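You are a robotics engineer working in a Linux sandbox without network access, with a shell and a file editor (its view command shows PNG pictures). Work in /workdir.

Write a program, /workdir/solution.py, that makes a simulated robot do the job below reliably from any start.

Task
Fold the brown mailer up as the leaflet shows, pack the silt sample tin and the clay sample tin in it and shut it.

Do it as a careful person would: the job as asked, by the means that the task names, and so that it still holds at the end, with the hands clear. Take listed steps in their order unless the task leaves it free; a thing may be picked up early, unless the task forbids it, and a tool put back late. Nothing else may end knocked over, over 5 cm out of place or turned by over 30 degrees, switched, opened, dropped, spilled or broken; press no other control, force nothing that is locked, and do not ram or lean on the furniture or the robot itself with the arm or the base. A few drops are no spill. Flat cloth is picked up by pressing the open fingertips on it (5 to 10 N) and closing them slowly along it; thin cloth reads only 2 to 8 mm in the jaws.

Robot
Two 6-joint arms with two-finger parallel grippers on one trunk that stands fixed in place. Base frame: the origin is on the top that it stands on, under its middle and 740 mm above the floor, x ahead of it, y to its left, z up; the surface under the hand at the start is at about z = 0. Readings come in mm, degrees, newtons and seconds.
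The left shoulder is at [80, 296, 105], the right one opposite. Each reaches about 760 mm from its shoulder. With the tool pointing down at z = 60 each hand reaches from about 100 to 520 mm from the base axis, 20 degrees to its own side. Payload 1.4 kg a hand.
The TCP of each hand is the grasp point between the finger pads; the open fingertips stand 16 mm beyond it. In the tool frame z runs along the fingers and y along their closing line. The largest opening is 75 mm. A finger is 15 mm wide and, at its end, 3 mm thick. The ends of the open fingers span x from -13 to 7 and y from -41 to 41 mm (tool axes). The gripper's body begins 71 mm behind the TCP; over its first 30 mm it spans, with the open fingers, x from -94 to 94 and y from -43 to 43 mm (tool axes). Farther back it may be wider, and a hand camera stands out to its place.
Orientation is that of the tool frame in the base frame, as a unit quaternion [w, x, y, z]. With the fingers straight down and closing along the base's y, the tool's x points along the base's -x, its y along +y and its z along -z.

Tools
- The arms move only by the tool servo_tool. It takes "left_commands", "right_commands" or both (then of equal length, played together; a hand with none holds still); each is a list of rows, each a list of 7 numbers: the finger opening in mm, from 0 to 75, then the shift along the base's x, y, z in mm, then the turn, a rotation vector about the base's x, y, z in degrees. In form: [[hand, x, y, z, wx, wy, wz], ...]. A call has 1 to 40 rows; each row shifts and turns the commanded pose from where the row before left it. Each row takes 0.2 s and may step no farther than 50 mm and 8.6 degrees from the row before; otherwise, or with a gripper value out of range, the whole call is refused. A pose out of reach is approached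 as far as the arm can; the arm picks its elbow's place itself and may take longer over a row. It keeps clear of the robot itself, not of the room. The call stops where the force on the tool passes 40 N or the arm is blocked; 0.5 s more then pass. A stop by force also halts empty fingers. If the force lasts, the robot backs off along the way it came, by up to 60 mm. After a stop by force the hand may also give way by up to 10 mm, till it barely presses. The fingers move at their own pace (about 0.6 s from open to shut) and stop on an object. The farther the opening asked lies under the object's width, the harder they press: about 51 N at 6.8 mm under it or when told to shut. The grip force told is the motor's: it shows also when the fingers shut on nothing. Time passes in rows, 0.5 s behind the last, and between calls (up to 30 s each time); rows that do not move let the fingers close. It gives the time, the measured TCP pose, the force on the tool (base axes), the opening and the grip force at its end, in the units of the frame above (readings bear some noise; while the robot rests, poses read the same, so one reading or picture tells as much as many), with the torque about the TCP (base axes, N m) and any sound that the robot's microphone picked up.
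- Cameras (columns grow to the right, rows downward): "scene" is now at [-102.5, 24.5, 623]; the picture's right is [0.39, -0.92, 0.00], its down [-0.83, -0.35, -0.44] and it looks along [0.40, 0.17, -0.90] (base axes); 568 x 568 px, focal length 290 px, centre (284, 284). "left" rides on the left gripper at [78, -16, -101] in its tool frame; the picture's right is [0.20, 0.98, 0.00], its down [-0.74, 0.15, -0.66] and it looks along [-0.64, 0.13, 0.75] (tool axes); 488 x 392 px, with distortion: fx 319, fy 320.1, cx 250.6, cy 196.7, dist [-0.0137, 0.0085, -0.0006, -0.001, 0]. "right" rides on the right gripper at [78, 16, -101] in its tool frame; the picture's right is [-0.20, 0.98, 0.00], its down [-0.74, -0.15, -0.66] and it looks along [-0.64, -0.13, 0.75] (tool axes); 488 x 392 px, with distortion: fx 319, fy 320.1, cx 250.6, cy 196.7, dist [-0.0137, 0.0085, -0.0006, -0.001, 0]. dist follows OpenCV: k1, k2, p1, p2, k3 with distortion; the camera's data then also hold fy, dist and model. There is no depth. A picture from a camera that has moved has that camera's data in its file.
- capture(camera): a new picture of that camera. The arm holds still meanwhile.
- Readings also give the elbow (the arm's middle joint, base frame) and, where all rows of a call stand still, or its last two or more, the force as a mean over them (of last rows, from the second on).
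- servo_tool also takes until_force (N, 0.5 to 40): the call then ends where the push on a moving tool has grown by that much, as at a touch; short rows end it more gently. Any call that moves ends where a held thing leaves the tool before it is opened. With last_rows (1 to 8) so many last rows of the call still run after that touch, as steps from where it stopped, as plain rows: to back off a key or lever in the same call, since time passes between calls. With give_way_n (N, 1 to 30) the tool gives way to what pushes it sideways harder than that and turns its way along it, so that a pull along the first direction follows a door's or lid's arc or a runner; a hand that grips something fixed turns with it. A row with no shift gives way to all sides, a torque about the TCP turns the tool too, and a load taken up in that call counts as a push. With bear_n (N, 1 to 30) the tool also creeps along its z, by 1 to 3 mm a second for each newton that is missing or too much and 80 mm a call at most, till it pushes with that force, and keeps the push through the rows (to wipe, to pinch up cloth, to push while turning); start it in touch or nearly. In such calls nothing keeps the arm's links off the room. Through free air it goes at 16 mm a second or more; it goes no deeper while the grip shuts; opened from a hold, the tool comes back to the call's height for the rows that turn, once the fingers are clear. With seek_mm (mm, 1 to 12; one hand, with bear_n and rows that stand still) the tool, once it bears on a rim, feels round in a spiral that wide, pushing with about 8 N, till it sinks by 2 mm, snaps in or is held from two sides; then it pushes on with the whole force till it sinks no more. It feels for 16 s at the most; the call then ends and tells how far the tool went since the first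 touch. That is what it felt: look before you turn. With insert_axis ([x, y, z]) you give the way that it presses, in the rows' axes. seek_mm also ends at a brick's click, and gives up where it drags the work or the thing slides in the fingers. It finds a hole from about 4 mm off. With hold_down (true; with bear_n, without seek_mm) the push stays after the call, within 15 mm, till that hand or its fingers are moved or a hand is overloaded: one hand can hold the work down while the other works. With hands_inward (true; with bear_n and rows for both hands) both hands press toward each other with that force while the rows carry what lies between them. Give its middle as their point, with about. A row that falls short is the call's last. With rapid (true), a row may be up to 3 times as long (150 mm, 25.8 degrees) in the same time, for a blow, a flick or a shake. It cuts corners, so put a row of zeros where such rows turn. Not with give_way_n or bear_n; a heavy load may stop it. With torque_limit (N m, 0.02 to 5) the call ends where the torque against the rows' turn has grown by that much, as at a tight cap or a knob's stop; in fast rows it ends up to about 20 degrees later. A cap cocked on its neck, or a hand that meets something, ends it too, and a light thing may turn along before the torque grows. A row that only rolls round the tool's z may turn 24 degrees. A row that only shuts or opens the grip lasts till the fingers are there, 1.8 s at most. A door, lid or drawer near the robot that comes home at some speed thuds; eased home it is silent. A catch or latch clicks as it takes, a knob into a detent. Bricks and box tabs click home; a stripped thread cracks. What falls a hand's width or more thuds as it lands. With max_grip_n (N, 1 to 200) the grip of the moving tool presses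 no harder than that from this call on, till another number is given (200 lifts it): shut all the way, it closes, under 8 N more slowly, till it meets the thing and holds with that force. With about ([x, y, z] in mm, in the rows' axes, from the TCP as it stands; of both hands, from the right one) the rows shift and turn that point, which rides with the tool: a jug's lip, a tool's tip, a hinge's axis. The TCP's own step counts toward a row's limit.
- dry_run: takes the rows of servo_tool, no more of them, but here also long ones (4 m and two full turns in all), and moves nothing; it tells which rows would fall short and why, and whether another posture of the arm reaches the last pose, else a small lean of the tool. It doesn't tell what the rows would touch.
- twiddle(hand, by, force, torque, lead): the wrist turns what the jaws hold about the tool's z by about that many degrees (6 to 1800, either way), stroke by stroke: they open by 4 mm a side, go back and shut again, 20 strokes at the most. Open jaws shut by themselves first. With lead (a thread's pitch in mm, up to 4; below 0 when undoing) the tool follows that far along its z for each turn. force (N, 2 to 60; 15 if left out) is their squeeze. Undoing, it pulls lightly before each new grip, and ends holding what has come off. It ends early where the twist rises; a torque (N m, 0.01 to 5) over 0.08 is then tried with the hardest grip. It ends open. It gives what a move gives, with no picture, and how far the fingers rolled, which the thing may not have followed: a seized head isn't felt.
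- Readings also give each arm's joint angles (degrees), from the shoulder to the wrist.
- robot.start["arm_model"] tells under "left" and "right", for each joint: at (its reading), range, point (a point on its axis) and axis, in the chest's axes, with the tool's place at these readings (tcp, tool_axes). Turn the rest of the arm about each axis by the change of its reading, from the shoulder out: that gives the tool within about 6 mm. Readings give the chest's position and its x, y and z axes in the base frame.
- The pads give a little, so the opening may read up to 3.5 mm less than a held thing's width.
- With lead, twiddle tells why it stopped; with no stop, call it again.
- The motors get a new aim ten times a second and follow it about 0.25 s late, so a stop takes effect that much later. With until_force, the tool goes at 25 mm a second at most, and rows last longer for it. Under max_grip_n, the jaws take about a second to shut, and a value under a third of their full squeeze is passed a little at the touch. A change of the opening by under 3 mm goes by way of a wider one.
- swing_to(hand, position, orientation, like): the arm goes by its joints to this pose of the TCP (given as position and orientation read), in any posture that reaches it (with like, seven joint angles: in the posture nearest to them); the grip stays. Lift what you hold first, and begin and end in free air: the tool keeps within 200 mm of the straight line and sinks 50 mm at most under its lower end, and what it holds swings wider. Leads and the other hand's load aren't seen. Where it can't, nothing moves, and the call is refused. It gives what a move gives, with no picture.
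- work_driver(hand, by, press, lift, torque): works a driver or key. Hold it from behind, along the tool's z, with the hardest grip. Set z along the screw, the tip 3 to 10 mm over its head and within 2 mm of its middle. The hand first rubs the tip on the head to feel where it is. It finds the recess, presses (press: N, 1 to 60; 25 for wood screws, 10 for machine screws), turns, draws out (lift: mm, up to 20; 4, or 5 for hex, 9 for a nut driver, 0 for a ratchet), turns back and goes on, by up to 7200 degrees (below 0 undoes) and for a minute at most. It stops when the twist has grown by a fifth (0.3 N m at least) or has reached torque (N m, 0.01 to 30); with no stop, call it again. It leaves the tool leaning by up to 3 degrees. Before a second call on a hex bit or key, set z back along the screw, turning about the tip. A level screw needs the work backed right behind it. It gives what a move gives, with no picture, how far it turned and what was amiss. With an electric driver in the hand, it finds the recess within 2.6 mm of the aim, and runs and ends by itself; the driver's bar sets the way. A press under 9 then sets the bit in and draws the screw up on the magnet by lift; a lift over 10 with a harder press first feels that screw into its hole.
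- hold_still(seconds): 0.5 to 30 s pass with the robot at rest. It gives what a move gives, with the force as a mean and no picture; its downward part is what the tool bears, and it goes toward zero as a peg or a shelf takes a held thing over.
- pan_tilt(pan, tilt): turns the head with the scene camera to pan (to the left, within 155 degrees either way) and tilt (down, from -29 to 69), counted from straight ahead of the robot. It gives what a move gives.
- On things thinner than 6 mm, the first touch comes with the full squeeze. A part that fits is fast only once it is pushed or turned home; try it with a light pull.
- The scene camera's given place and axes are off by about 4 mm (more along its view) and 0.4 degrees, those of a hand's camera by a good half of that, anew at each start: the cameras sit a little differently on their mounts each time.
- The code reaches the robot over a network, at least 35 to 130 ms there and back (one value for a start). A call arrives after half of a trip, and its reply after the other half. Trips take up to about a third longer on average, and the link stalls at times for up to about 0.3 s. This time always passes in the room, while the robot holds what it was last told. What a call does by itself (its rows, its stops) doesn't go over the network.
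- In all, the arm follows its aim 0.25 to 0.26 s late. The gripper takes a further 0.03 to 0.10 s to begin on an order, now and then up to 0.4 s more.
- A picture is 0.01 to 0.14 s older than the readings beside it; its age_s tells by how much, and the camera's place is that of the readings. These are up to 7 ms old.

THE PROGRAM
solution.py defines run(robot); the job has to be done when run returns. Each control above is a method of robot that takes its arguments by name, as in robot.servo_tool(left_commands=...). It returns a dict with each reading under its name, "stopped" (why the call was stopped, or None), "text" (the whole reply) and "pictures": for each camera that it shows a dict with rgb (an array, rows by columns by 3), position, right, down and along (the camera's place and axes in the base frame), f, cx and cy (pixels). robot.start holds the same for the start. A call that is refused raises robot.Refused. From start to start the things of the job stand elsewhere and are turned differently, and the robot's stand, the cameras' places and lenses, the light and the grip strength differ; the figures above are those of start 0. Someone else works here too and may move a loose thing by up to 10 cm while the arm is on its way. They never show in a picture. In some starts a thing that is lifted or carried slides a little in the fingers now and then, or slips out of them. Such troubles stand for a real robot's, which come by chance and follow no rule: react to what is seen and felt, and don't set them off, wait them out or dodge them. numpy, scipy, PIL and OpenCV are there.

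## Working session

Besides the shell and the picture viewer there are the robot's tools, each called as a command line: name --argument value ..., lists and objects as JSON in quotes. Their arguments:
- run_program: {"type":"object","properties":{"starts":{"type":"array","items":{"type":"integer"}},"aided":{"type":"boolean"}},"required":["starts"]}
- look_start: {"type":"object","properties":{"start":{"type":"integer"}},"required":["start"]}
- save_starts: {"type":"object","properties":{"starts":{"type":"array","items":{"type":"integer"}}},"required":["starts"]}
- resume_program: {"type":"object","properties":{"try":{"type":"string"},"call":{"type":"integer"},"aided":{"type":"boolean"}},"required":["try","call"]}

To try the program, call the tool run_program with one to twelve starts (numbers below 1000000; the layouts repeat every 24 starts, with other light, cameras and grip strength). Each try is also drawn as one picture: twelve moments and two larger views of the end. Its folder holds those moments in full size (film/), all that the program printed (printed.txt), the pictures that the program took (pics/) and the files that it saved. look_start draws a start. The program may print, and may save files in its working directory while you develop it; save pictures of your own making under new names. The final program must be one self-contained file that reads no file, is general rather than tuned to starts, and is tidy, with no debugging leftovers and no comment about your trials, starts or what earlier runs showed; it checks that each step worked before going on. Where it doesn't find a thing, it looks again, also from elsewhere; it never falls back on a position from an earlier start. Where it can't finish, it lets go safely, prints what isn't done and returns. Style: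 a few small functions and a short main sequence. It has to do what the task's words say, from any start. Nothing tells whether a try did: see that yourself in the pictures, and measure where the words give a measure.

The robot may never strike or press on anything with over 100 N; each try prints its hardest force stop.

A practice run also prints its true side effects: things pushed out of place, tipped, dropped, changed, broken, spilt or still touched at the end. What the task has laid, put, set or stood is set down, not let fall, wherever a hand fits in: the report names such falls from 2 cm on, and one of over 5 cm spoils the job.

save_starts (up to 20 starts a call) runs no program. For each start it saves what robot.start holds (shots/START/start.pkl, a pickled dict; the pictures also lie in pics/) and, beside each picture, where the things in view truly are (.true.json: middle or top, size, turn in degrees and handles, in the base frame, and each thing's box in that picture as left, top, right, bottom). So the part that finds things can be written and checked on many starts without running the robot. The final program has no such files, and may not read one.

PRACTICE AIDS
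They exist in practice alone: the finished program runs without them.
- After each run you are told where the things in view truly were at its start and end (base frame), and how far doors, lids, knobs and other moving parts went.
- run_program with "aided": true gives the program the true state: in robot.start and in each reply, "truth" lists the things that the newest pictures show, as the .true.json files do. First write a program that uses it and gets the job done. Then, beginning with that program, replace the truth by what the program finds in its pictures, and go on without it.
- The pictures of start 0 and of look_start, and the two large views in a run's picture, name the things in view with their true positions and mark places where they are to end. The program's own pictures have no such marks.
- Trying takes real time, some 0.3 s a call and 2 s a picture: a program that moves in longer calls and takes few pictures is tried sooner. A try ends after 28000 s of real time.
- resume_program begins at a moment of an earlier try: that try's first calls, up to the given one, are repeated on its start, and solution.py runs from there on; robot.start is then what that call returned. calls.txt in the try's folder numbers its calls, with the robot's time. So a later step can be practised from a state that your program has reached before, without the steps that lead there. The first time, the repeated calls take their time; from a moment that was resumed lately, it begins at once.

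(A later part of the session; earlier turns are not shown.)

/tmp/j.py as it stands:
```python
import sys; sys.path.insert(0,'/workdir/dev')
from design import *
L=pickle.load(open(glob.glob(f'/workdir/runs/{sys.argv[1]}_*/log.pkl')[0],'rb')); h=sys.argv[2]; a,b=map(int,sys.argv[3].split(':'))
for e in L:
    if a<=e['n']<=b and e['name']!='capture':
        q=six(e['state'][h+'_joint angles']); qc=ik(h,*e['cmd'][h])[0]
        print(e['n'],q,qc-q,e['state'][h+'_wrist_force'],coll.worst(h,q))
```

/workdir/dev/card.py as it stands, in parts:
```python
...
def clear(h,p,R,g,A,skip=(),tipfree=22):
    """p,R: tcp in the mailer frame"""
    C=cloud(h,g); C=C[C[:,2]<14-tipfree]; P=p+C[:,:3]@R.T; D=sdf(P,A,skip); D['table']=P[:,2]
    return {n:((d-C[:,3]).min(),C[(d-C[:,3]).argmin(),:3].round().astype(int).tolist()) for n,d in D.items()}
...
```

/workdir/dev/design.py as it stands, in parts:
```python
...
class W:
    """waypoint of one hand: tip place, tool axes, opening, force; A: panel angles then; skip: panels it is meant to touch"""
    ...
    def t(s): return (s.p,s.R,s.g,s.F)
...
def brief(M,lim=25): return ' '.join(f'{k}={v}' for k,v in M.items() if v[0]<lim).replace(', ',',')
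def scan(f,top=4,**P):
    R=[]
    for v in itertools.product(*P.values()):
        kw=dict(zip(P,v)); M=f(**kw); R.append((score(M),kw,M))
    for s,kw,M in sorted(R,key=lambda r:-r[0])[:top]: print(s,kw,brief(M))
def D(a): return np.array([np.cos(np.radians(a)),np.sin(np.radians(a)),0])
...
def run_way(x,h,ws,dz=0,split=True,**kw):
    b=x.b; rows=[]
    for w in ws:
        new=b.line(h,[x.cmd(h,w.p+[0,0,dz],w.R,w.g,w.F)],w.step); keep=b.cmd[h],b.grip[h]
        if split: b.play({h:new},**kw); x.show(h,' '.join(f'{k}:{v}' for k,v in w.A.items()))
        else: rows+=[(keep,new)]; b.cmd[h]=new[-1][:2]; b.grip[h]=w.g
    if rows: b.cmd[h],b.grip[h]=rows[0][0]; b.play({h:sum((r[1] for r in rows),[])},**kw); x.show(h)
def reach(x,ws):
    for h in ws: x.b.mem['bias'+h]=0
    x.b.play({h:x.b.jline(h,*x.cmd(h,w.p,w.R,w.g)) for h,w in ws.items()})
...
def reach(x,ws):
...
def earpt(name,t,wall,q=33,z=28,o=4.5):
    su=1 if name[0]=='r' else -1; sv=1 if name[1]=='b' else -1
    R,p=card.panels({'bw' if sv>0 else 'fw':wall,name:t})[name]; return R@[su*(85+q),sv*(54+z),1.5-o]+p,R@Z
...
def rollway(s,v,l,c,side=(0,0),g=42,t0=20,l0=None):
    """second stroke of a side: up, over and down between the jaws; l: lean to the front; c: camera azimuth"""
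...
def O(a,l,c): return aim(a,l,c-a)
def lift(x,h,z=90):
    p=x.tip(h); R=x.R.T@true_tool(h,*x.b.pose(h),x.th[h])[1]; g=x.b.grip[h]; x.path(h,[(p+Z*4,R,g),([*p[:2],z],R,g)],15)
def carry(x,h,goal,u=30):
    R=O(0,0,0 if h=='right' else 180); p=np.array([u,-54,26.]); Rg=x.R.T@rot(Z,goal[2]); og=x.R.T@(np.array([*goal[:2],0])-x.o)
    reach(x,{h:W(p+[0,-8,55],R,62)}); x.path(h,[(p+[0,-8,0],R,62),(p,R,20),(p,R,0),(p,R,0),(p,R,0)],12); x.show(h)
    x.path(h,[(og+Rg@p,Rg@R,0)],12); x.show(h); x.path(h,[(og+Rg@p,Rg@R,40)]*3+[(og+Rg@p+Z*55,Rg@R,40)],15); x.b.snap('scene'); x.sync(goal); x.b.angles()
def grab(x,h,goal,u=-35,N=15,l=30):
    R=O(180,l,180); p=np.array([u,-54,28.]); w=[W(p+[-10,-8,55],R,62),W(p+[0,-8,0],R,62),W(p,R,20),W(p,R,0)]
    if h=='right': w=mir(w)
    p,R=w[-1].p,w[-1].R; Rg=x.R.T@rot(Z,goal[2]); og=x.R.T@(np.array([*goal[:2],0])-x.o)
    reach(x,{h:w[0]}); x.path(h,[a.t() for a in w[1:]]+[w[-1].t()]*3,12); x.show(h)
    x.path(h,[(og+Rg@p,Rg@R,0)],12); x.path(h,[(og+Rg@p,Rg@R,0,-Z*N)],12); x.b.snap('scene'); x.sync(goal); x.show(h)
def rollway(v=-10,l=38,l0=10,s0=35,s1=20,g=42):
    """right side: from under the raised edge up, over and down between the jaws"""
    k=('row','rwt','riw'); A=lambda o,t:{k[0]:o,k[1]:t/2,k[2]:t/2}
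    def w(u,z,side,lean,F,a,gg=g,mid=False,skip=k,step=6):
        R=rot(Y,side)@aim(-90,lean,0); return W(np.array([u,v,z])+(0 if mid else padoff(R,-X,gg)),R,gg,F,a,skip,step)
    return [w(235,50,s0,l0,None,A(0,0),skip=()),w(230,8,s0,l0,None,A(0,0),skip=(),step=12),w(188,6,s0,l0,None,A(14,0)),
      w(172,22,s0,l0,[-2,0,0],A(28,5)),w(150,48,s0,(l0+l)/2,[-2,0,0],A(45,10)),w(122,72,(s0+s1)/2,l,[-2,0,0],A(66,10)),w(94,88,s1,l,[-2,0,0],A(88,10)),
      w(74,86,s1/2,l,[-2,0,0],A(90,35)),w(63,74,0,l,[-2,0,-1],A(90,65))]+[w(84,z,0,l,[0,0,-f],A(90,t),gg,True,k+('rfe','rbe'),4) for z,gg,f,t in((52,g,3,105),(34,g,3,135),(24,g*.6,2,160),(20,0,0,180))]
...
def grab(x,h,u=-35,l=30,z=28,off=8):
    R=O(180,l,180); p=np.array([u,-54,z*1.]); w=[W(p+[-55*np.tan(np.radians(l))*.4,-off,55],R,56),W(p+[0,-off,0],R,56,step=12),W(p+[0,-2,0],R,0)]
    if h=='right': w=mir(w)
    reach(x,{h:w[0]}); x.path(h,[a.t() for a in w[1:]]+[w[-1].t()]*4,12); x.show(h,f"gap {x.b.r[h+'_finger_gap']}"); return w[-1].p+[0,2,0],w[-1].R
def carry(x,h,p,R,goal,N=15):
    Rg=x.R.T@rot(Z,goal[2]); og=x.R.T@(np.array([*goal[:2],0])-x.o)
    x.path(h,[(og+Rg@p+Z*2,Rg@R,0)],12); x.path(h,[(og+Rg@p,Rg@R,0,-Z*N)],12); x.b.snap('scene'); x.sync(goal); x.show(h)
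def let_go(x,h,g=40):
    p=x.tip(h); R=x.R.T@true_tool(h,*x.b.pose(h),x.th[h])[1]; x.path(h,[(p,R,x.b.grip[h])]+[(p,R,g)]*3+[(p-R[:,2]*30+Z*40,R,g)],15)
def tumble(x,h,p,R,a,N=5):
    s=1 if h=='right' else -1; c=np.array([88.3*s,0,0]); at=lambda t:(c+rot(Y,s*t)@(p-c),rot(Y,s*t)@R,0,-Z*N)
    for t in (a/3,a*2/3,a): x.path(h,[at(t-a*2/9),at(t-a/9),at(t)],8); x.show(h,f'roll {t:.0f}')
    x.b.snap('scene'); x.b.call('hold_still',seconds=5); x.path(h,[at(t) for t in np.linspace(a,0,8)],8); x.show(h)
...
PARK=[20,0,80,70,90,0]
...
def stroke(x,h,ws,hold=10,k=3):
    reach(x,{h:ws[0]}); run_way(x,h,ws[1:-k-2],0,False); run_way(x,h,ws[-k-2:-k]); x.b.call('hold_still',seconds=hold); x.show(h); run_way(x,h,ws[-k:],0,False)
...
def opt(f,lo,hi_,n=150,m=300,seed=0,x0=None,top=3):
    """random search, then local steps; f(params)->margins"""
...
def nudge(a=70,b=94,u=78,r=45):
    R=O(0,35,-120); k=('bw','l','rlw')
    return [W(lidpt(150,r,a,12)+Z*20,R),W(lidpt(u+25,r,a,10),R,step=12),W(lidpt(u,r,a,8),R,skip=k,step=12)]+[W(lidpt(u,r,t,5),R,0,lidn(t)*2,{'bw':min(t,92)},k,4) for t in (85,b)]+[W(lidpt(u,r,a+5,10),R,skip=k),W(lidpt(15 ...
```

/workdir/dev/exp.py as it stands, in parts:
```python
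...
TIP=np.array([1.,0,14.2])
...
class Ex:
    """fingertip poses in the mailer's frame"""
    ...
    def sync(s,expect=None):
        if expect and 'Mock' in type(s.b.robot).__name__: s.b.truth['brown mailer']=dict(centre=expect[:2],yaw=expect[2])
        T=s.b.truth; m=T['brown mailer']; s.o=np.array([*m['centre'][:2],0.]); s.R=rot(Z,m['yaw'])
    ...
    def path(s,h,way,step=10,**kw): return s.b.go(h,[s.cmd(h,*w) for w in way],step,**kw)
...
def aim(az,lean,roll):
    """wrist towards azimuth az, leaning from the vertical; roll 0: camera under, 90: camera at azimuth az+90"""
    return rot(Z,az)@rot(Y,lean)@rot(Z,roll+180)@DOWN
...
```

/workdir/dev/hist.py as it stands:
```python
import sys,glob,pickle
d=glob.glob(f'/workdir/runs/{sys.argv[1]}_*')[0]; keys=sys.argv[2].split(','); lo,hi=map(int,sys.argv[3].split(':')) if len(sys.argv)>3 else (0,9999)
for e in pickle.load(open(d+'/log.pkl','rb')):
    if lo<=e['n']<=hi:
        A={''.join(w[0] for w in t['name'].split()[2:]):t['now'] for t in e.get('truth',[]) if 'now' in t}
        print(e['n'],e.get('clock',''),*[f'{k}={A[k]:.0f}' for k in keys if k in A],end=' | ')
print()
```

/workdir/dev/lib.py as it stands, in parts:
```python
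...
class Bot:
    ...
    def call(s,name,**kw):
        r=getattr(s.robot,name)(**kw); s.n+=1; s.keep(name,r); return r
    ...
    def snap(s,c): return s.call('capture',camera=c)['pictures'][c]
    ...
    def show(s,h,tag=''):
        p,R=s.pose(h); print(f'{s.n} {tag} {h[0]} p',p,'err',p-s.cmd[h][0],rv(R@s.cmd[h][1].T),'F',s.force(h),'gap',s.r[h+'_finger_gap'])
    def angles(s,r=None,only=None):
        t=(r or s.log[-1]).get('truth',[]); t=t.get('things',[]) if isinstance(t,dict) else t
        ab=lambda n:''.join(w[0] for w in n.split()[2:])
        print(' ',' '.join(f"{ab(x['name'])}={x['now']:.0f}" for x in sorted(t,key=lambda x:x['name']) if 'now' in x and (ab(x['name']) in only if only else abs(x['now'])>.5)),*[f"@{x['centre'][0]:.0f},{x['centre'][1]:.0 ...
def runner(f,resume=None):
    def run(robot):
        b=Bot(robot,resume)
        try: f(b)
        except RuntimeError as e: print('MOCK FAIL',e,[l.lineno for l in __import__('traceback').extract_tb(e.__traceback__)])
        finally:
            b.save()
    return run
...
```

resume_program --try "057_start18" --call 199 --aided true

```text
start 18: the program ran to its end; ended at 488 s after 9 calls; force stops 1, the hardest at 44 N; side effects: mailer front is still touched; mailer right back ear is still touched; picture: runs/061_start18/film.png
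truly, at the start (base frame, mm): brown mailer middle [149.0, 2.0, 2.0], turned -61.0 degrees; silt sample tin middle [273.0, 283.0, 12.0], turned -64.0 degrees; brown mailer inside top [152.0, 4.0, 3.0], turned -61.0 degrees; clay sample tin middle [274.0, -199.0, 12.0], turned -17.0 degrees; brown mailer tuck flap middle [357.0, 117.0, 2.0], turned to -0.0 degrees (shut 90.0, open 0.0); brown mailer left lid wing middle [244.0, 165.0, 2.0], turned to 0.0 degrees (shut 90.0, open 0.0); brown mailer right inner wall middle [234.0, -153.0, 2.0], turned to 0.0 degrees (shut 90.0, open 0.0); brown mailer lid middle [290.0, 80.0, 2.0], turned to -0.0 degrees (shut 90.0, open 0.0); brown mailer right wall top middle [220.0, -126.0, 2.0], turned to 0.0 degrees (shut 90.0, open 0.0); mailer leaflet middle [522.0, 22.0, 133.0], turned -93.0 degrees; brown mailer right back ear middle [271.0, -54.0, 2.0], turned to 0.0 degrees (shut 90.0, open 0.0); brown mailer right outer wall middle [205.0, -99.0, 2.0], turned to -0.0 degrees (shut 90.0, open 0.0); brown mailer left back ear middle [167.0, 136.0, 2.0], turned to 0.0 degrees (shut 90.0, open 0.0); brown mailer right lid wing middle [338.0, -5.0, 2.0], turned to 0.0 degrees (shut 90.0, open 0.0); brown mailer back wall middle [220.0, 42.0, 2.0], turned to -0.0 degrees (shut 90.0, open 0.0); brown mailer right front ear middle [131.0, -131.0, 2.0], turned to -0.0 degrees (shut 90.0, open 0.0)
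truly, at the end (base frame, mm): brown mailer middle [164.0, -3.0, 2.0], turned -89.0 degrees; silt sample tin middle [273.0, 283.0, 12.0], turned -64.0 degrees; brown mailer inside top [168.0, -3.0, 3.0], turned -89.0 degrees; clay sample tin middle [334.0, -424.0, 12.0], turned -17.0 degrees; brown mailer right back ear middle [203.0, -90.0, 33.0], turned to 82.9 degrees (shut 90.0, open 0.0); brown mailer right outer wall middle [166.0, -119.0, 2.0], turned to 0.5 degrees (shut 90.0, open 0.0); brown mailer left front ear middle [98.0, 102.0, 28.0], turned to -25.2 degrees (shut 90.0, open 0.0); brown mailer right wall top middle [166.0, -150.0, 2.0], turned to 1.0 degrees (shut 90.0, open 0.0); brown mailer front wall middle [110.0, -4.0, 29.0], turned to 90.4 degrees (shut 90.0, open 0.0); brown mailer right front ear middle [112.0, -113.0, 28.0], turned to 1.1 degrees (shut 90.0, open 0.0); brown mailer right inner wall middle [167.0, -180.0, 3.0], turned to 1.0 degrees (shut 90.0, open 0.0); brown mailer left outer wall middle [161.0, 113.0, 2.0], turned to 0.3 degrees (shut 90.0, open 0.0); brown mailer right lid wing middle [239.0, -97.0, 108.0], turned to 21.8 degrees (shut 90.0, open 0.0); brown mailer left wall top middle [161.0, 144.0, 2.0], turned to -1.0 degrees (shut 90.0, open 0.0); brown mailer back wall middle [225.0, -2.0, 28.0], turned to 75.1 degrees (shut 90.0, open 0.0); brown mailer left back ear middle [230.0, 105.0, 25.0], turned to -20.9 degrees (shut 90.0, open 0.0)
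truly, parts that move: brown mailer tuck flap turns from 90 (shut) to 0 (open) degrees: -0 at the start, -0 to 13.8 on the way, 13.8 at the end; brown mailer left lid wing turns from 90 (shut) to 0 (open) degrees: 0 at the start, 0 to 22.8 on the way, 22.8 at the end; brown mailer right inner wall turns from 90 (shut) to 0 (open) degrees: 0 at the start, 0 to 1 on the way, 1 at the end; brown mailer lid turns from 90 (shut) to 0 (open) degrees: -0 at the start, -0.7 to 4.5 on the way, 0.5 at the end; brown mailer right wall top turns from 90 (shut) to 0 (open) degrees: 0 at the start, 0 to 2.7 on the way, 1 at the end; brown mailer right back ear turns from 90 (shut) to 0 (open) degrees: 0 at the start, -41.5 to 137.5 on the way, 82.9 at the end; brown mailer right outer wall turns from 90 (shut) to 0 (open) degrees: -0 at the start, -4.8 to 0.5 on the way, 0.5 at the end; brown mailer left back ear turns from 90 (shut) to 0 (open) degrees: 0 at the start, -41.5 to 0 on the way, -20.9 at the end
203 gap 2.5 l [-40.7 -56.7  28. ] F [ 0.1 -0.3 -1. ]  bw=81 fw=90 rbe=81 rfe=1 row=0 @163,-10,2 -88 t0
206  l [-59.  -51.2  27. ] F [  1.2  -0.6 -13.5]  bw=81 fw=90 rbe=81 rfe=1 row=0 @163,-5,2 -89 t0
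   ! 208 ['stopped in row 14 (right hand): the force on the tool passed its limit at 44 N (the readings are from after the stop); the commanded pose is now the m']
MOCK FAIL blocked [87, 6, 293, 46, 57]
```

```bash
cd /workdir; python3 /tmp/j.py 061 right 200:209; python3 dev/hist.py 061 fw,bw,rbe,lfe 199:209; tail -12 runs/061_start18/calls.txt | cut -c1-200; python3 - <<'E'
import cv2,numpy as np,glob
F=sorted(glob.glob('/workdir/runs/061_start18/film/*.png'))
a=[cv2.resize(cv2.imread(f)[170:380,130:480],None,fx=1.25,fy=1.25) for f in F[-6:]]
cv2.imwrite('/tmp/m.png',np.vstack([np.hstack(a[:3]),np.hstack(a[3:])])); print(F[-6:])
E
```

```text
200 [ 60.3 -17.4 127.9  57.   69.7 -43.6] [ 0.5 -0.8  0.3 -1.2  1.5  1. ] [0.1, -0.1, -0.6] ('own', 61, 30, 4, 'mast', 113, 23, 3)
201 [18.9 -0.2 80.1 70.  87.4 -1. ] [ 1.1  0.2 -0.1 -0.   2.6  1. ] [-1.9, -0.1, -1.8] ('own', 136, 30, 8, 'mast', 224, 5, 0)
202 [18.9 -0.2 80.1 70.  87.5 -1. ] [ 1.1  0.2 -0.1 -0.   2.5  1. ] [-1.5, -0.2, -1.3] ('own', 136, 30, 8, 'mast', 224, 5, 0)
203 [18.9 -0.2 80.  70.  87.5 -1. ] [ 1.1  0.2  0.  -0.   2.5  1. ] [-1.2, -1.1, -0.7] ('own', 136, 30, 8, 'mast', 224, 5, 0)
204 [18.9 -0.2 80.  70.  87.5 -1. ] [ 1.1  0.2  0.  -0.   2.5  1. ] [-0.6, -0.2, -1.0] ('own', 136, 30, 8, 'mast', 224, 5, 0)
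205 [18.9 -0.1 80.  70.  87.5 -1. ] [ 1.1  0.1  0.  -0.   2.5  1. ] [-1.0, -0.9, -1.1] ('own', 136, 30, 8, 'mast', 224, 5, 0)
207 [ 72.9 -46.1 154.9  42.3 105.4 -63.2] [ 0.7 -1.   1.3 -2.1  1.2 -0.4] [-0.3, 0.8, 1.4] ('own', 44, 25, 4, 'mast', 113, 23, 0)
208 [ 83.1 -22.1 150.6  29.8 114.8 -55.5] [ 0.1  0.1  0.1 -0.2  0.   0. ] [-0.2, -3.4, 8.1] ('own', 69, 25, 1, 'mast', 59, 23, 0)
199 467.7 fw=91 rbe=82 lfe=-25 | 200 469.7 fw=91 rbe=82 lfe=-25 | 201 472.8 fw=91 bw=80 rbe=82 lfe=-25 | 202 476.1 fw=90 bw=81 rbe=81 lfe=-25 | 203 478.7 fw=90 bw=81 rbe=81 lfe=-25 | 204 479.5 fw=89 bw=81 rbe=81 lfe=-25 | 205 480.5 fw=90 bw=81 rbe=81 lfe=-25 | 206  fw=90 bw=81 rbe=81 lfe=-25 | 207 484.3 fw=90 bw=81 rbe=81 lfe=-25 | 208 488.0 fw=90 bw=75 rbe=83 lfe=-25 | 
197 464.6 s hold_still
198 467.6 s servo_tool
199 467.7 s capture
200 469.7 s servo_tool
201 472.8 s servo_tool
202 476.1 s servo_tool
203 478.7 s servo_tool
204 479.5 s servo_tool
205 480.5 s servo_tool
206 480.6 s capture
207 484.3 s servo_tool
208 488.0 s servo_tool
['/workdir/runs/061_start18/film/06_451s.png', '/workdir/runs/061_start18/film/07_468s.png', '/workdir/runs/061_start18/film/08_468s.png', '/workdir/runs/061_start18/film/09_481s.png', '/workdir/runs/061_start18/film/10_481s.png', '/workdir/runs/061_start18/film/11_488s.png']
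```

View /workdir/runs/061_start18/film.png

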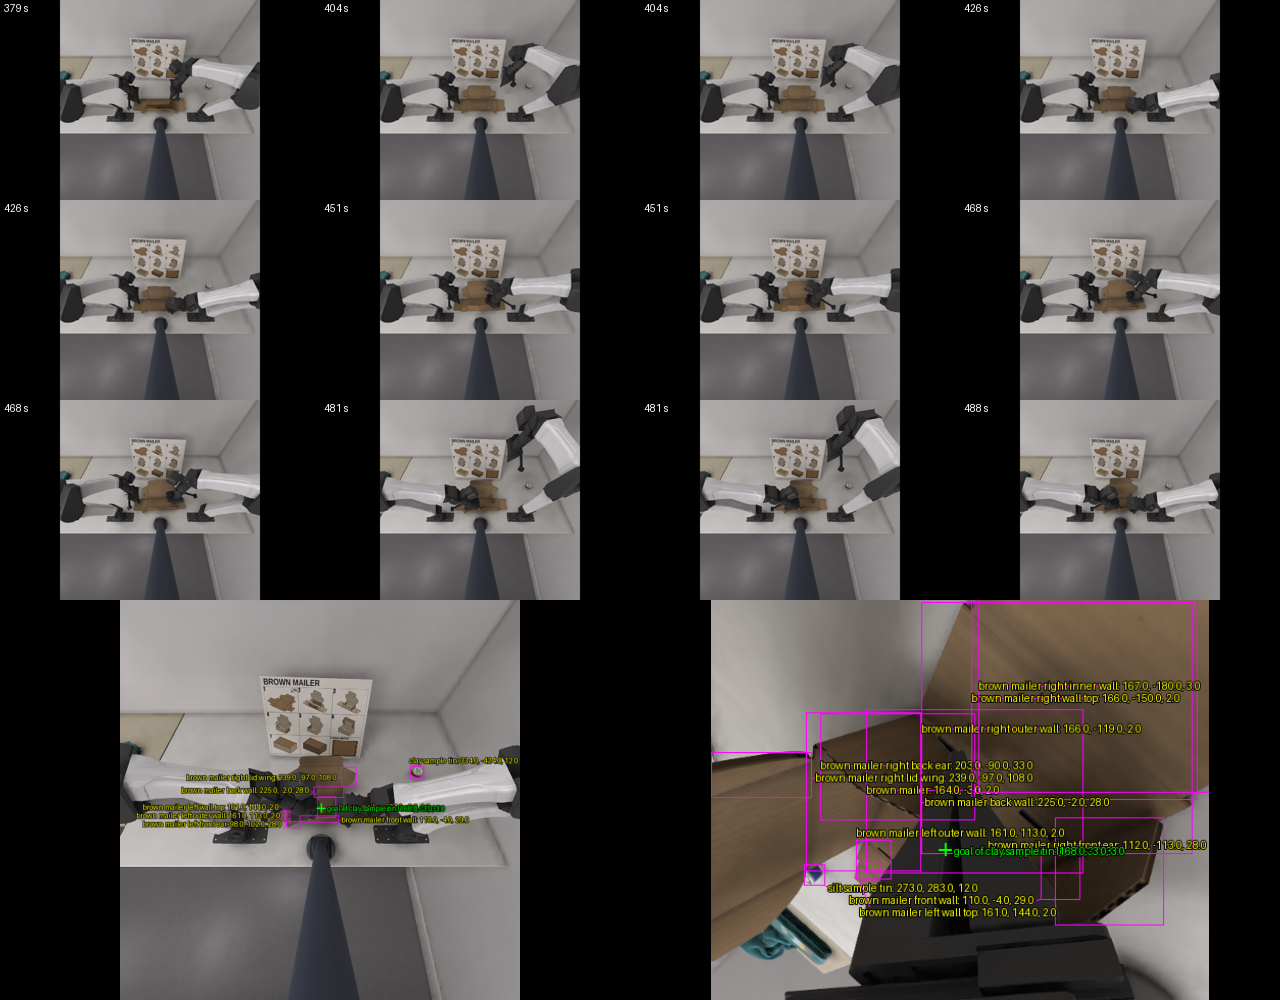

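```bash
cd /workdir; cat >> dev/design.py <<'E'
_m0=margins
def margins(pos,ways,A0,leaf=395,near=None):
    M=_m0(pos,ways,A0,leaf)
    if near:
        A=dict(A0); d=[]
        for i,w in enumerate(ways['right']):
            A.update(w.A)
            if near in w.skip: d.append((round(card.clear('right',w.p-w.R@TIP,w.R,round(w.g),A,tipfree=20)[near][0]*3+8),i))
        M['t']=min(d)
    return M
def ear(name,ts,O0,O1,wall=87,F=(2,3),q=38,z=22,into=(30,0,30),out=(0,0,50),gap=14):
    def R(t):
        a,l,c=(np.interp(t,[ts[0],ts[-1]],[i,j]) for i,j in zip(O0,O1)); return aim(a,l,c-a)
    at=lambda t,o=4.5:earpt(name,t,wall,q,z,o); k=(name,); t0=ts[0]; res=ts[-1]*.57
    w=[W(at(t0,gap+6)[0]+into,R(t0),A={name:t0}),W(at(t0,gap)[0],R(t0),step=12)]
    w+=[W(at(t)[0],R(t),0,at(t)[1]*F[t>=ts[-1]],{name:t},k,5) for t in ts]
    return w+[W(at(t)[0],R(t),A={name:max(t,res)},skip=k,step=8) for t in((ts[-1]+res)/2,res-14)]+[W(at(res-14)[0]+out,R(res-14),step=15)]
E
cat > /tmp/t.py <<'E'
import sys; sys.path.insert(0,'/workdir/dev')
from design import *
hold=W([-40,-54,28],O(180,30,180),3,skip=('fw',))
A0={'fw':90,'bw':87,'rlw':22,'llw':22,'tf':12,'rfe':-20,'lfe':-25,'rbe':-20,'lbe':-25}
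pos=(168,15,-90)
def M(n,ts,a,l,c,A,L,C,z,A1={}):
    m=margins(pos,{'right':ear(n,ts,(a,l,c),(A,L,C),z=z,into=(20,0,25),out=(25,0,30)),'left':[hold]},{**A0,**A1},near=n); m.pop('cl'); return m
k=sys.argv[1]
if k=='b1': opt(lambda *p:M('rbe',(-28,10,50,95),*p),[-10,15,-200,-50,15,-200,14],[90,55,120,50,55,120,24],100,330,x0=[(15,40,-120,-10,42,-120,22)])
if k=='b2': opt(lambda *p:M('rbe',(45,90,125,158),*p),[-80,15,-200,-100,15,-200,16],[20,55,120,0,55,120,30],100,330,x0=[(-45,35,40,-45,35,40,24)])
if k=='f': opt(lambda *p:M('rfe',(-28,20,70,115,155),*p,{'rbe':92}),[-80,5,-100,-60,5,-100,18],[30,45,120,90,50,120,36],60,330,x0=[(-27,24,72,5,36,7,22),(-12,18,66,7,43,15,25)])
E
time ( (python3 /tmp/t.py b1; python3 /tmp/t.py f) > /tmp/a.txt & python3 /tmp/t.py b2 > /tmp/b.txt; wait); cat /tmp/a.txt /tmp/b.txt
```

```text
13 [14, 37, -77, -2, 53, -109, 24] jr=(14,5,2) cr=(7,1,'rbe',[6,0,-10])
6 [1, 52, 44, 8, 55, -81, 21] jr=(15,0,5) cr=(3,1,'rbe',[-7,0,-10]) sr=(21,8) t=(24,2)
2 [-9, 46, 53, -30, 28, 9, 21] jr=(14,0,5) cr=(1,1,'rbe',[-7,0,-10]) t=(23,2)
22 [0, 21, 103, 12, 49, 18, 36] jr=(20,3,2) cr=(13,7,'rlw',[7,-43,-85])
15 [-28, 26, 72, 13, 50, 2, 22] jr=(17,4,2) cr=(10,1,'rfe',[6,7,-10]) arm=(23,6,'right','tf') t=(18,5)
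22 [-13, 12, 104, 14, 48, 17, 36] jr=(22,2,5) cr=(13,6,'fw',[-7,7,-10])
20 [-36, 38, 22, -25, 39, 57, 28] jr=(19,1,2) cr=(11,1,'rbe',[-14,7,-10])
9 [-69, 23, 80, -59, 55, -53, 29] jr=(20,0,5) cr=(6,7,'fw',[-48,18,-40]) sb=(12,6)
-2 [-52, 32, -133, -11, 41, 73, 30] jr=(19,5,2) cr=(-1,7,'rlw',[-77,26,-62]) t=(24,5)
real	2m49.786s
user	3m33.250s
sys	0m0.337s
```

```bash
cd /workdir; cat > solution.py <<'E'
import sys; sys.path.insert(0,'/workdir/dev')
from design import *
def main(b):
    x=Ex(b); h='right'; x.only=['fw','bw','rfe','rbe','row','rwt','riw']; K=dict(into=(20,0,25),out=(25,0,30))
    lift(x,'left',75); reach(x,{h:PARK}); b.snap('scene'); x.sync(); p,R=grab(x,'left',-40,30); carry(x,'left',p,R,(168,15,-90),12)
    stroke(x,h,ear('rbe',(-28,10,50,95),(14,37,-77),(-2,53,-109),z=22,**K),1); b.snap('right'); x.sync()
    stroke(x,h,ear('rbe',(45,90,125,158),(-36,38,22),(-25,39,57),z=27,**K)); b.snap('right'); b.angles(); x.sync()
    stroke(x,h,ear('rfe',(-28,20,70,115,155),(-5,18,103),(13,49,18),z=34,**K)); b.snap('scene'); b.angles()
    ws=nudge(); reach(x,{h:ws[0]}); run_way(x,h,ws[1:5],0,False); run_way(x,h,ws[5:],0,False)
    reach(x,{h:PARK}); let_go(x,'left'); reach(x,{'left':PARK}); b.snap('scene'); x.sync(); b.angles()
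    p,R=grab(x,h,-25,0); carry(x,h,p,R,(225,0,-62),5); tumble(x,h,p,R,62); let_go(x,h)
    ws=rollway(); reach(x,{h:ws[0]}); b.snap('scene'); x.sync(); p,R=grab(x,'left',-40,30); x.path('left',[(p,R,0,-Z*15)]); b.snap('scene'); b.angles()
run=runner(main,('057_start18',178))
E
python3 dev/mock.py 057_start18 178
```

```text
 
mock time 99 calls 232
```

resume_program --try "057_start18" --call 178 --aided true

```text
start 18: the program ran to its end; ended at 539 s after 54 calls; force stops 0; side effects: mailer front is still touched; picture: runs/062_start18/film.png
truly, at the start (base frame, mm): brown mailer middle [149.0, 2.0, 2.0], turned -61.0 degrees; silt sample tin middle [273.0, 283.0, 12.0], turned -64.0 degrees; brown mailer inside top [152.0, 4.0, 3.0], turned -61.0 degrees; clay sample tin middle [274.0, -199.0, 12.0], turned -17.0 degrees; brown mailer tuck flap middle [357.0, 117.0, 2.0], turned to -0.0 degrees (shut 90.0, open 0.0); brown mailer left lid wing middle [244.0, 165.0, 2.0], turned to 0.0 degrees (shut 90.0, open 0.0); brown mailer right inner wall middle [234.0, -153.0, 2.0], turned to 0.0 degrees (shut 90.0, open 0.0); brown mailer lid middle [290.0, 80.0, 2.0], turned to -0.0 degrees (shut 90.0, open 0.0); brown mailer right wall top middle [220.0, -126.0, 2.0], turned to 0.0 degrees (shut 90.0, open 0.0); mailer leaflet middle [522.0, 22.0, 133.0], turned -93.0 degrees; brown mailer right back ear middle [271.0, -54.0, 2.0], turned to 0.0 degrees (shut 90.0, open 0.0); brown mailer right outer wall middle [205.0, -99.0, 2.0], turned to -0.0 degrees (shut 90.0, open 0.0); brown mailer left back ear middle [167.0, 136.0, 2.0], turned to 0.0 degrees (shut 90.0, open 0.0); brown mailer right lid wing middle [338.0, -5.0,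 2.0], turned to 0.0 degrees (shut 90.0, open 0.0); brown mailer back wall middle [220.0, 42.0, 2.0], turned to -0.0 degrees (shut 90.0, open 0.0); brown mailer right front ear middle [131.0, -131.0, 2.0], turned to -0.0 degrees (shut 90.0, open 0.0)
truly, at the end (base frame, mm): brown mailer middle [212.0, -4.0, 2.0], turned -61.0 degrees; silt sample tin middle [273.0, 283.0, 12.0], turned -64.0 degrees; clay sample tin middle [334.0, -424.0, 12.0], turned -17.0 degrees; brown mailer front wall middle [165.0, -30.0, 29.0], turned to 90.6 degrees (shut 90.0, open 0.0); brown mailer left front ear middle [105.0, 58.0, 28.0], turned to -25.2 degrees (shut 90.0, open 0.0); brown mailer right inner wall middle [291.0, -148.0, 48.0], turned to 0.1 degrees (shut 90.0, open 0.0); brown mailer right wall top middle [279.0, -125.0, 32.0], turned to 0.2 degrees (shut 90.0, open 0.0); brown mailer left outer wall middle [156.0, 98.0, 2.0], turned to 0.3 degrees (shut 90.0, open 0.0); brown mailer left wall top middle [141.0, 125.0, 2.0], turned to -1.0 degrees (shut 90.0, open 0.0); brown mailer back wall middle [261.0, 23.0, 29.0], turned to 86.8 degrees (shut 90.0, open 0.0); brown mailer right outer wall middle [266.0, -102.0, 16.0], turned to 31.4 degrees (shut 90.0, open 0.0); brown mailer left back ear middle [216.0, 121.0, 27.0], turned to -20.8 degrees (shut 90.0, open 0.0); brown mailer right front ear middle [224.0, -89.0, 27.0], turned to 101.0 degrees (shut 90.0, open 0.0); brown mailer left lid wing middle [212.0, 105.0, 110.0], turned to 21.6 degrees (shut 90.0, open 0.0); brown mailer lid middle [264.0, 25.0, 109.0], turned to 0.5 degrees (shut 90.0, open 0.0); brown mailer left inner wall middle [127.0, 151.0, 2.0], turned to 0.9 degrees (shut 90.0, open 0.0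)
truly, parts that move: brown mailer tuck flap turns from 90 (shut) to 0 (open) degrees: -0 at the start, -0 to 13.8 on the way, 13.8 at the end; brown mailer left lid wing turns from 90 (shut) to 0 (open) degrees: 0 at the start, 0 to 21.6 on the way, 21.6 at the end; brown mailer right inner wall turns from 90 (shut) to 0 (open) degrees: 0 at the start, 0 to 0.1 on the way, 0.1 at the end; brown mailer lid turns from 90 (shut) to 0 (open) degrees: -0 at the start, -0.7 to 4.5 on the way, 0.5 at the end; brown mailer right wall top turns from 90 (shut) to 0 (open) degrees: 0 at the start, 0 to 0.2 on the way, 0.2 at the end; brown mailer right back ear turns from 90 (shut) to 0 (open) degrees: 0 at the start, -41.5 to 152.6 on the way, 90.2 at the end; brown mailer right outer wall turns from 90 (shut) to 0 (open) degrees: -0 at the start, -0 to 60.6 on the way, 31.4 at the end; brown mailer left back ear turns from 90 (shut) to 0 (open) degrees: 0 at the start, -41.5 to 0 on the way, -20.8 at the end
e=48 rfe=-25 riw=0 row=0 rwt=-0 @167,15,2 -89 t0
195  r [90.1 14.4 28.9] F [-3.7  3.3 -1.4]  bw=91 fw=90 rbe=94 rfe=-25 riw=0 row=0 rwt=-0 @167,15,2 -89 t0
196 rbe:125 r [69.2 21.3 29.5] F [-4.9  4.2 -3. ]  bw=84 fw=90 rbe=120 rfe=-25 riw=0 row=0 rwt=-0 @167,15,2 -89 t0
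197 rbe:158 r [53.1 38.8 30.9] F [-8.2  7.4 -8.9]  bw=75 fw=90 rbe=152 rfe=-25 riw=0 row=0 rwt=-0 @167,15,2 -89 t0
198  r [52.6 39.  31.3] F [-8.2  7.4 -8.8]  bw=75 fw=90 rbe=153 rfe=-25 riw=0 row=0 rwt=-0 @167,15,2 -89 t0
199  r [125.5  18.   58.6] F [-0.5  1.3  1.3]  bw=76 fw=90 rbe=91 rfe=-25 riw=0 row=0 rwt=-0 @167,15,2 -89 t0
  bw=76 fw=90 lbe=-21 lfe=-25 lwt=-1 rbe=91 rfe=-25 rlw=22 @167,15,2 -89 t0
202  r [103.7 -23.9  36.2] F [-3.4  1.  -0.2]  bw=76 fw=90 rbe=91 rfe=62 riw=0 row=0 rwt=-0 @167,15,2 -89 t0
203 rfe:115 r [ 76.  -21.7  35.4] F [0.1 0.2 5.8]  bw=76 fw=90 rbe=91 rfe=120 riw=0 row=0 rwt=-0 @167,15,2 -89 t0
204 rfe:155 r [ 55.5 -41.8  36.1] F [-0.9  0.5  2. ]  bw=76 fw=90 rbe=91 rfe=171 riw=0 row=0 rwt=-0 @167,15,2 -89 t0
205  r [ 55.5 -41.9  35.9] F [-0.5  0.5  2.5]  bw=76 fw=90 rbe=91 rfe=170 riw=0 row=0 rwt=-0 @167,15,2 -89 t0
206  r [127.3 -22.4  65.2] F [-1.7 -0.5  0.6]  bw=76 fw=90 rbe=91 rfe=102 riw=0 row=0 rwt=-0 @167,14,2 -89 t0
  bw=76 fw=90 lbe=-21 lfe=-25 liw=1 lwt=-1 rbe=91 rfe=102 rlw=22 @167,14,2 -89 t0
209  r [80.2 56.4 45.4] F [-3.2 -5.1 -7.5]  bw=93 fw=91 rbe=91 rfe=102 riw=0 row=0 rwt=-0 @167,14,3 -89 t1
210  r [151.2  79.8  58.7] F [-2.7 -2.1 -5.5]  bw=91 fw=90 rbe=91 rfe=102 riw=0 row=0 rwt=-0 @167,14,2 -89 t0
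  bw=91 lbe=-21 liw=1 llw=22 lwt=-1 rbe=91 rlw=22 tf=14 @167,14,2 -89 t0
216 gap 2.2 r [ 27.8 -59.   27.7] F [-0.4  2.   3. ]  bw=89 fw=92 rbe=91 rfe=102 riw=0 row=0 rwt=-0 @159,14,2 -89 t0
219  r [ 28.4 -51.7  28.3] F [ 0.3  2.4 -5.7]  bw=88 fw=92 rbe=91 rfe=102 riw=0 row=0 rwt=-0 @217,1,2 -62 t0
220 roll 21 r [ 41.3 -54.   46.5] F [-1.   0.3  0.9]  bw=88 fw=91 rbe=91 rfe=102 riw=0 row=19 rwt=-0 @218,-4,31 -62 t19
221 roll 41 r [ 63.1 -54.8  60.5] F [-1.2  0.9 -2.2]  bw=88 fw=91 rbe=90 rfe=101 riw=0 row=40 rwt=0 @226,-21,58 -62 t40
222 roll 62 r [ 84.6 -55.8  66.9] F [-4.1  1.1 -7. ]  bw=87 fw=91 rbe=90 rfe=101 riw=0 row=61 rwt=0 @238,-43,78 -61 t61
225  r [ 28.7 -56.   28.5] F [-1.7  1.2 -1.9]  bw=87 fw=92 rbe=90 rfe=101 riw=0 row=32 rwt=0 @215,-2,2 -62 t0
230 gap 2.5 l [-41.1 -56.3  28.1] F [ 0.6 -0.3 -1.1]  bw=87 fw=90 rfe=101 riw=0 row=31 rwt=0 @212,-4,2 -61 t0
  bw=87 fw=91 lbe=-21 lfe=-25 liw=1 llw=22 lwt=-1 rfe=101 row=31 @212,-4,2 -61 t0
```

```bash
cd /workdir; cat > solution.py <<'E'
import sys; sys.path.insert(0,'/workdir/dev')
from design import *
def main(b):
    x=Ex(b); h='right'; x.only=['bw','rfe','rbe','row','rwt','riw']
    ws=rollway(); reach(x,{h:ws[0]}); run_way(x,h,ws[1:7],0,False); run_way(x,h,ws[7:])
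    x.path(h,[ws[-1].t()]*4); x.show(h,str(b.r['right_finger_gap']))
    x.path(h,[(ws[-1].p,ws[-1].R,35)]*4); x.show(h); b.snap('scene'); b.angles()
run=runner(main,('062_start18',232))
E
python3 dev/mock.py 062_start18 232
```

```text
 
mock time 18 calls 244
```

resume_program --try "062_start18" --call 232 --aided true

```text
start 18: the program ran to its end; ended at 551 s after 6 calls; force stops 1, the hardest at 46 N; side effects: mailer front is still touched; mailer right roll is still touched; mailer right inner is still touched; picture: runs/063_start18/film.png
truly, at the start (base frame, mm): brown mailer middle [149.0, 2.0, 2.0], turned -61.0 degrees; silt sample tin middle [273.0, 283.0, 12.0], turned -64.0 degrees; brown mailer inside top [152.0, 4.0, 3.0], turned -61.0 degrees; clay sample tin middle [274.0, -199.0, 12.0], turned -17.0 degrees; brown mailer tuck flap middle [357.0, 117.0, 2.0], turned to -0.0 degrees (shut 90.0, open 0.0); brown mailer left lid wing middle [244.0, 165.0, 2.0], turned to 0.0 degrees (shut 90.0, open 0.0); brown mailer right inner wall middle [234.0, -153.0, 2.0], turned to 0.0 degrees (shut 90.0, open 0.0); brown mailer lid middle [290.0, 80.0, 2.0], turned to -0.0 degrees (shut 90.0, open 0.0); brown mailer right wall top middle [220.0, -126.0, 2.0], turned to 0.0 degrees (shut 90.0, open 0.0); mailer leaflet middle [522.0, 22.0, 133.0], turned -93.0 degrees; brown mailer right back ear middle [271.0, -54.0, 2.0], turned to 0.0 degrees (shut 90.0, open 0.0); brown mailer right outer wall middle [205.0, -99.0, 2.0], turned to -0.0 degrees (shut 90.0, open 0.0); brown mailer left back ear middle [167.0, 136.0, 2.0], turned to 0.0 degrees (shut 90.0, open 0.0); brown mailer right lid wing middle [338.0, -5.0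, 2.0], turned to 0.0 degrees (shut 90.0, open 0.0); brown mailer back wall middle [220.0, 42.0, 2.0], turned to -0.0 degrees (shut 90.0, open 0.0); brown mailer right front ear middle [131.0, -131.0, 2.0], turned to -0.0 degrees (shut 90.0, open 0.0)
truly, at the end (base frame, mm): brown mailer middle [213.0, -2.0, 2.0], turned -60.0 degrees; silt sample tin middle [273.0, 283.0, 12.0], turned -64.0 degrees; brown mailer right wall top middle [257.0, -77.0, 60.0], turned to 25.3 degrees (shut 90.0, open 0.0); brown mailer right inner wall middle [250.0, -64.0, 86.0], turned to 4.7 degrees (shut 90.0, open 0.0); brown mailer front wall middle [167.0, -29.0, 29.0], turned to 90.4 degrees (shut 90.0, open 0.0); brown mailer right outer wall middle [258.0, -78.0, 29.0], turned to 89.7 degrees (shut 90.0, open 0.0); brown mailer left front ear middle [105.0, 58.0, 28.0], turned to -25.2 degrees (shut 90.0, open 0.0); brown mailer right front ear middle [227.0, -86.0, 27.0], turned to 103.4 degrees (shut 90.0, open 0.0); brown mailer right back ear middle [289.0, -55.0, 33.0], turned to 91.1 degrees (shut 90.0, open 0.0); brown mailer left outer wall middle [155.0, 99.0, 2.0], turned to 0.3 degrees (shut 90.0, open 0.0); brown mailer right lid wing middle [307.0, -25.0, 110.0], turned to 118.9 degrees (shut 90.0, open 0.0); brown mailer left wall top middle [140.0, 125.0, 2.0], turned to -1.0 degrees (shut 90.0, open 0.0); brown mailer back wall middle [267.0, 29.0, 28.0], turned to 73.3 degrees (shut 90.0, open 0.0); brown mailer left back ear middle [220.0, 126.0, 24.0], turned to -20.1 degrees (shut 90.0, open 0.0); brown mailer left inner wall middle [125.0, 152.0, 2.0], turned to 0.9 degrees (shut 90.0, open 0.0); brown mailer lid middle [288.0, 41.0, 104.0], turned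 to -1.1 degrees (shut 90.0, open 0.0)
truly, parts that move: brown mailer tuck flap turns from 90 (shut) to 0 (open) degrees: -0 at the start, -0 to 13.8 on the way, 13.8 at the end; brown mailer left lid wing turns from 90 (shut) to 0 (open) degrees: 0 at the start, 0 to 21.6 on the way, 21.6 at the end; brown mailer right inner wall turns from 90 (shut) to 0 (open) degrees: 0 at the start, -6.1 to 5.2 on the way, 4.7 at the end; brown mailer lid turns from 90 (shut) to 0 (open) degrees: -0 at the start, -1.1 to 4.5 on the way, -1.1 at the end; brown mailer right wall top turns from 90 (shut) to 0 (open) degrees: 0 at the start, 0 to 32.3 on the way, 25.3 at the end; brown mailer right back ear turns from 90 (shut) to 0 (open) degrees: 0 at the start, -41.5 to 152.6 on the way, 91.1 at the end; brown mailer right outer wall turns from 90 (shut) to 0 (open) degrees: -0 at the start, -0 to 91.4 on the way, 89.7 at the end; brown mailer left back ear turns from 90 (shut) to 0 (open) degrees: 0 at the start, -41.5 to 0 on the way, -20.1 at the end
234  r [107.2 -13.7  76.3] F [-1.5  3.8 -6. ]  bw=71 rbe=90 rfe=101 riw=2 row=86 rwt=3 @212,-4,2 -61 t0
235 row:90 rwt:35 riw:0 r [104.3 -13.8  78.3] F [-4.4  5.6 -9.5]  bw=71 rbe=92 rfe=110 riw=3 row=91 rwt=9 @212,-4,2 -61 t0
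236 row:90 rwt:65 riw:0 r [101.3 -10.3  75.1] F [ -6.2   4.6 -11.6]  bw=73 rbe=94 rfe=117 riw=5 row=91 rwt=19 @212,-4,2 -61 t0
237 row:90 rwt:90 riw:15 r [104.3 -10.2  60.7] F [ -3.8  14.8 -30.3]  bw=74 rbe=95 rfe=118 riw=-6 row=91 rwt=32 @212,-4,2 -61 t0
   ! 238 ['stopped in row 2 (right hand): the force on the tool passed its limit at 46 N (the readings are from after the stop); the commanded pose is now the me']
MOCK FAIL blocked [87, 5, 44, 57]
```

```bash
cd /workdir; python3 - <<'E'
import pickle,glob
for r in ('040','041','042','046','047','048','055','056'):
    try: L=pickle.load(open(glob.glob(f'runs/{r}_start18/log.pkl')[0],'rb'))
    except Exception as e: continue
    last=None; o=[]
    for e in L:
        k=e['known']; g=lambda n:round(k[n]['now']) if n in k else None
        v=(g('left lid wing'),g('right lid wing'),g('tuck flap'))
        if v!=last: o.append(f"{e['n']}:{v} bw{g('back wall')} l{g('lid')}"); last=v
    print(r,' | '.join(o))
E
```

```text
040 13:(0, 0, 0) bw0 l0 | 22:(0, 1, 0) bw2 l1 | 23:(0, 2, 0) bw5 l4 | 24:(0, 5, 0) bw10 l8 | 25:(0, 0, 0) bw0 l-1
041 45:(0, 0, 1) bw3 l8 | 49:(0, -1, 1) bw3 l8 | 51:(0, 0, 1) bw12 l22 | 52:(0, 2, 1) bw17 l27 | 53:(0, 3, 1) bw24 l30 | 54:(0, 4, 1) bw32 l31 | 55:(0, 5, 1) bw30 l50 | 56:(0, 6, 1) bw42 l61 | 57:(0, 4, 1) bw52 l66 | 60:(0, 1, 1) bw23 l34
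042 84:(22, 20, 14) bw0 l0 | 93:(22, 22, 14) bw4 l4 | 94:(22, 25, 14) bw10 l9 | 95:(22, 33, 14) bw18 l13 | 96:(22, 35, 14) bw29 l13 | 97:(22, 40, 14) bw40 l13 | 98:(22, 46, 14) bw54 l12 | 99:(22, 47, 14) bw71 l9 | 100:(22, 50, 14) bw87 l9 | 103:(22, 27, 14) bw46 l1
046 149:(22, 27, 14) bw44 l0
047 177:(22, 27, 14) bw83 l2
048 206:(22, 27, 14) bw74 l1
055 145:(22, 27, 14) bw44 l0
056 153:(22, 27, 14) bw44 l0 | 176:(22, 22, 14) bw151 l0 | 177:(21, 21, 14) bw157 l-8 | 178:(21, 21, 11) bw96 l0
```

```bash
cd /workdir; cat >> dev/design.py <<'E'
def wingturn(es,L,roll,w=20,z=118,g=44,name='rlw'):
    R=lambda e:aim(-e,L,roll); P=lambda e:np.array([77,54,z])+D(-e)*w; k=(name,); e0=es[0]
    ws=[W(P(e0)-R(e0)[:,2]*55,R(e0),g,A={name:e0}),W(P(e0),R(e0),g,step=12),W(P(e0),R(e0),0,skip=k)]
    for a,b in zip(es,es[1:]): ws+=[W(P(e),R(e),0,A={name:e},skip=k) for e in np.linspace(a,b,int(abs(b-a)/25)+2)[1:]]
    e=es[-1]; return ws+[W(P(e),R(e),24,skip=k),W(P(e)-R(e)[:,2]*55,R(e),24,step=12)]
E
cat > /tmp/t.py <<'E'
import sys; sys.path.insert(0,'/workdir/dev')
from design import *
hold=W([-40,-54,28],O(180,30,180),3,skip=('fw',))
A0={'fw':90,'bw':88,'rlw':22,'llw':0,'tf':0,'rfe':90,'lfe':-25,'rbe':90,'lbe':-25,'row':31}
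for pos,es in(((212,-4,-61),(22,-35,0)),((168,15,-90),(22,-35,0)),((212,-4,-61),(0,120,60)),((200,0,-75),(0,120,60)),((200,0,-90),(0,120,60))):
  print(pos,es)
  scan(lambda L,roll:{k:v for k,v in margins(pos,{'right':wingturn(es,L,roll),'left':[hold]},A0).items() if k!='cl'},3,L=(25,40,55,70,85),roll=(0,180))
print(brief(margins((212,-4,-61),{'right':rollway(),'left':[hold]},{**A0,'rlw':0})))
E
time python3 /tmp/t.py
```

```text
(212, -4, -61) (22, -35, 0)
-9.0 {'L': 25, 'roll': 0} jr=(-6,5,3) cr=(2,5,'l',[-27,-7,-10]) leaf=(18,5)
-26 {'L': 25, 'roll': 180} jr=(-7,5,3) cr=(16,1,'rlw',[6,22,-10]) leaf=(-26,5)
-28.5 {'L': 40, 'roll': 0} jr=(-19,5,3) cr=(10,5,'l',[-27,-7,-10]) leaf=(-7,5)
(168, 15, -90) (22, -35, 0)
20 {'L': 40, 'roll': 0} jr=(14,5,3) cr=(10,5,'l',[-27,-7,-10])
13.5 {'L': 55, 'roll': 0} jr=(9,5,3) cr=(16,1,'rlw',[-7,-22,-10]) sr=(14,0)
4 {'L': 25, 'roll': 0} jr=(15,5,3) cr=(2,5,'l',[-27,-7,-10])
(212, -4, -61) (0, 120, 60)
-2 {'L': 25, 'roll': 0} jr=(0,0,3) cr=(-1,8,'tf',[-52,20,-46]) sb=(1,7)
-9 {'L': 40, 'roll': 0} jr=(-2,0,3) cr=(7,7,'tf',[-60,43,-62]) sb=(-9,7)
-25 {'L': 55, 'roll': 0} jr=(-8,0,3) cr=(16,1,'rlw',[-7,-22,-10]) leaf=(9,0) sb=(-25,7)
(200, 0, -75) (0, 120, 60)
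-2 {'L': 25, 'roll': 0} jr=(8,0,3) cr=(-1,8,'tf',[-52,20,-46]) sb=(4,7)
-9 {'L': 40, 'roll': 0} jr=(12,0,3) cr=(7,7,'tf',[-60,43,-62]) sb=(-9,7)
-47 {'L': 70, 'roll': 0} jr=(-1,0,3) cr=(15,7,'fw',[86,18,-110]) sb=(-47,7)
(200, 0, -90) (0, 120, 60)
-2 {'L': 25, 'roll': 0} jr=(11,7,3) cr=(-1,8,'tf',[-52,20,-46]) sb=(12,7)
-32 {'L': 40, 'roll': 0} jr=(6,7,3) cr=(7,7,'tf',[-60,43,-62]) sb=(-32,7)
-33.0 {'L': 70, 'roll': 0} jr=(-22,7,5) cr=(15,7,'fw',[86,18,-110]) sb=(-33,7)
cr=(6,13,'fw',[6,6,-40]) leaf=(20,0) cl=(19,0,'lfe',[6,2,-28])
real	0m6.931s
user	0m7.010s
sys	0m0.056s
```

```bash
cd /workdir; cat >> dev/design.py <<'E'
def turn(x,h,ws,hold=5,k=None):
    reach(x,{h:ws[0]}); x.path(h,[ws[1].t()]+[ws[2].t()]*5,12); x.show(h,f"gap {x.b.r[h+'_finger_gap']}")
    E=[list(w.A.values())[0] for w in ws[3:-2]]; k=4+int(np.argmax(np.abs(np.array(E)-list(ws[0].A.values())[0])))
    run_way(x,h,ws[3:k],0,False); x.b.call('hold_still',seconds=hold); x.show(h); run_way(x,h,ws[k:-2],0,False); x.path(h,[ws[-2].t()]*3+[ws[-1].t()],12); x.show(h)
E
cat > solution.py <<'E'
import sys; sys.path.insert(0,'/workdir/dev')
from design import *
def main(b):
    x=Ex(b); h='right'; x.only=['fw','bw','l','rlw','rfe','rbe','row','rwt','riw']
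    turn(x,h,wingturn((22,-35,-3),45,0)); b.snap('right'); b.angles()
    reach(x,{h:PARK}); let_go(x,'left'); reach(x,{'left':PARK}); b.snap('scene'); x.sync(); b.angles()
    p,R=grab(x,h,-25,0); carry(x,h,p,R,(225,0,-62),5); tumble(x,h,p,R,62); let_go(x,h)
    ws=rollway(); reach(x,{h:ws[0]}); b.snap('scene'); x.sync(); p,R=grab(x,'left',-40,30); x.path('left',[(p,R,0,-Z*15)]); b.snap('scene'); b.angles(); x.sync()
    x.only=['bw','rfe','rbe','row','rwt','riw']
    ws=rollway(); reach(x,{h:ws[0]}); run_way(x,h,ws[1:7],0,False); run_way(x,h,ws[7:])
    x.path(h,[ws[-1].t()]*4); x.show(h,str(b.r['right_finger_gap']))
    x.path(h,[(ws[-1].p,ws[-1].R,35)]*4); x.show(h); b.snap('scene'); b.angles()
run=runner(main,('062_start18',210))
E
python3 dev/mock.py 062_start18 210
```

```text
 
mock time 68 calls 251
```

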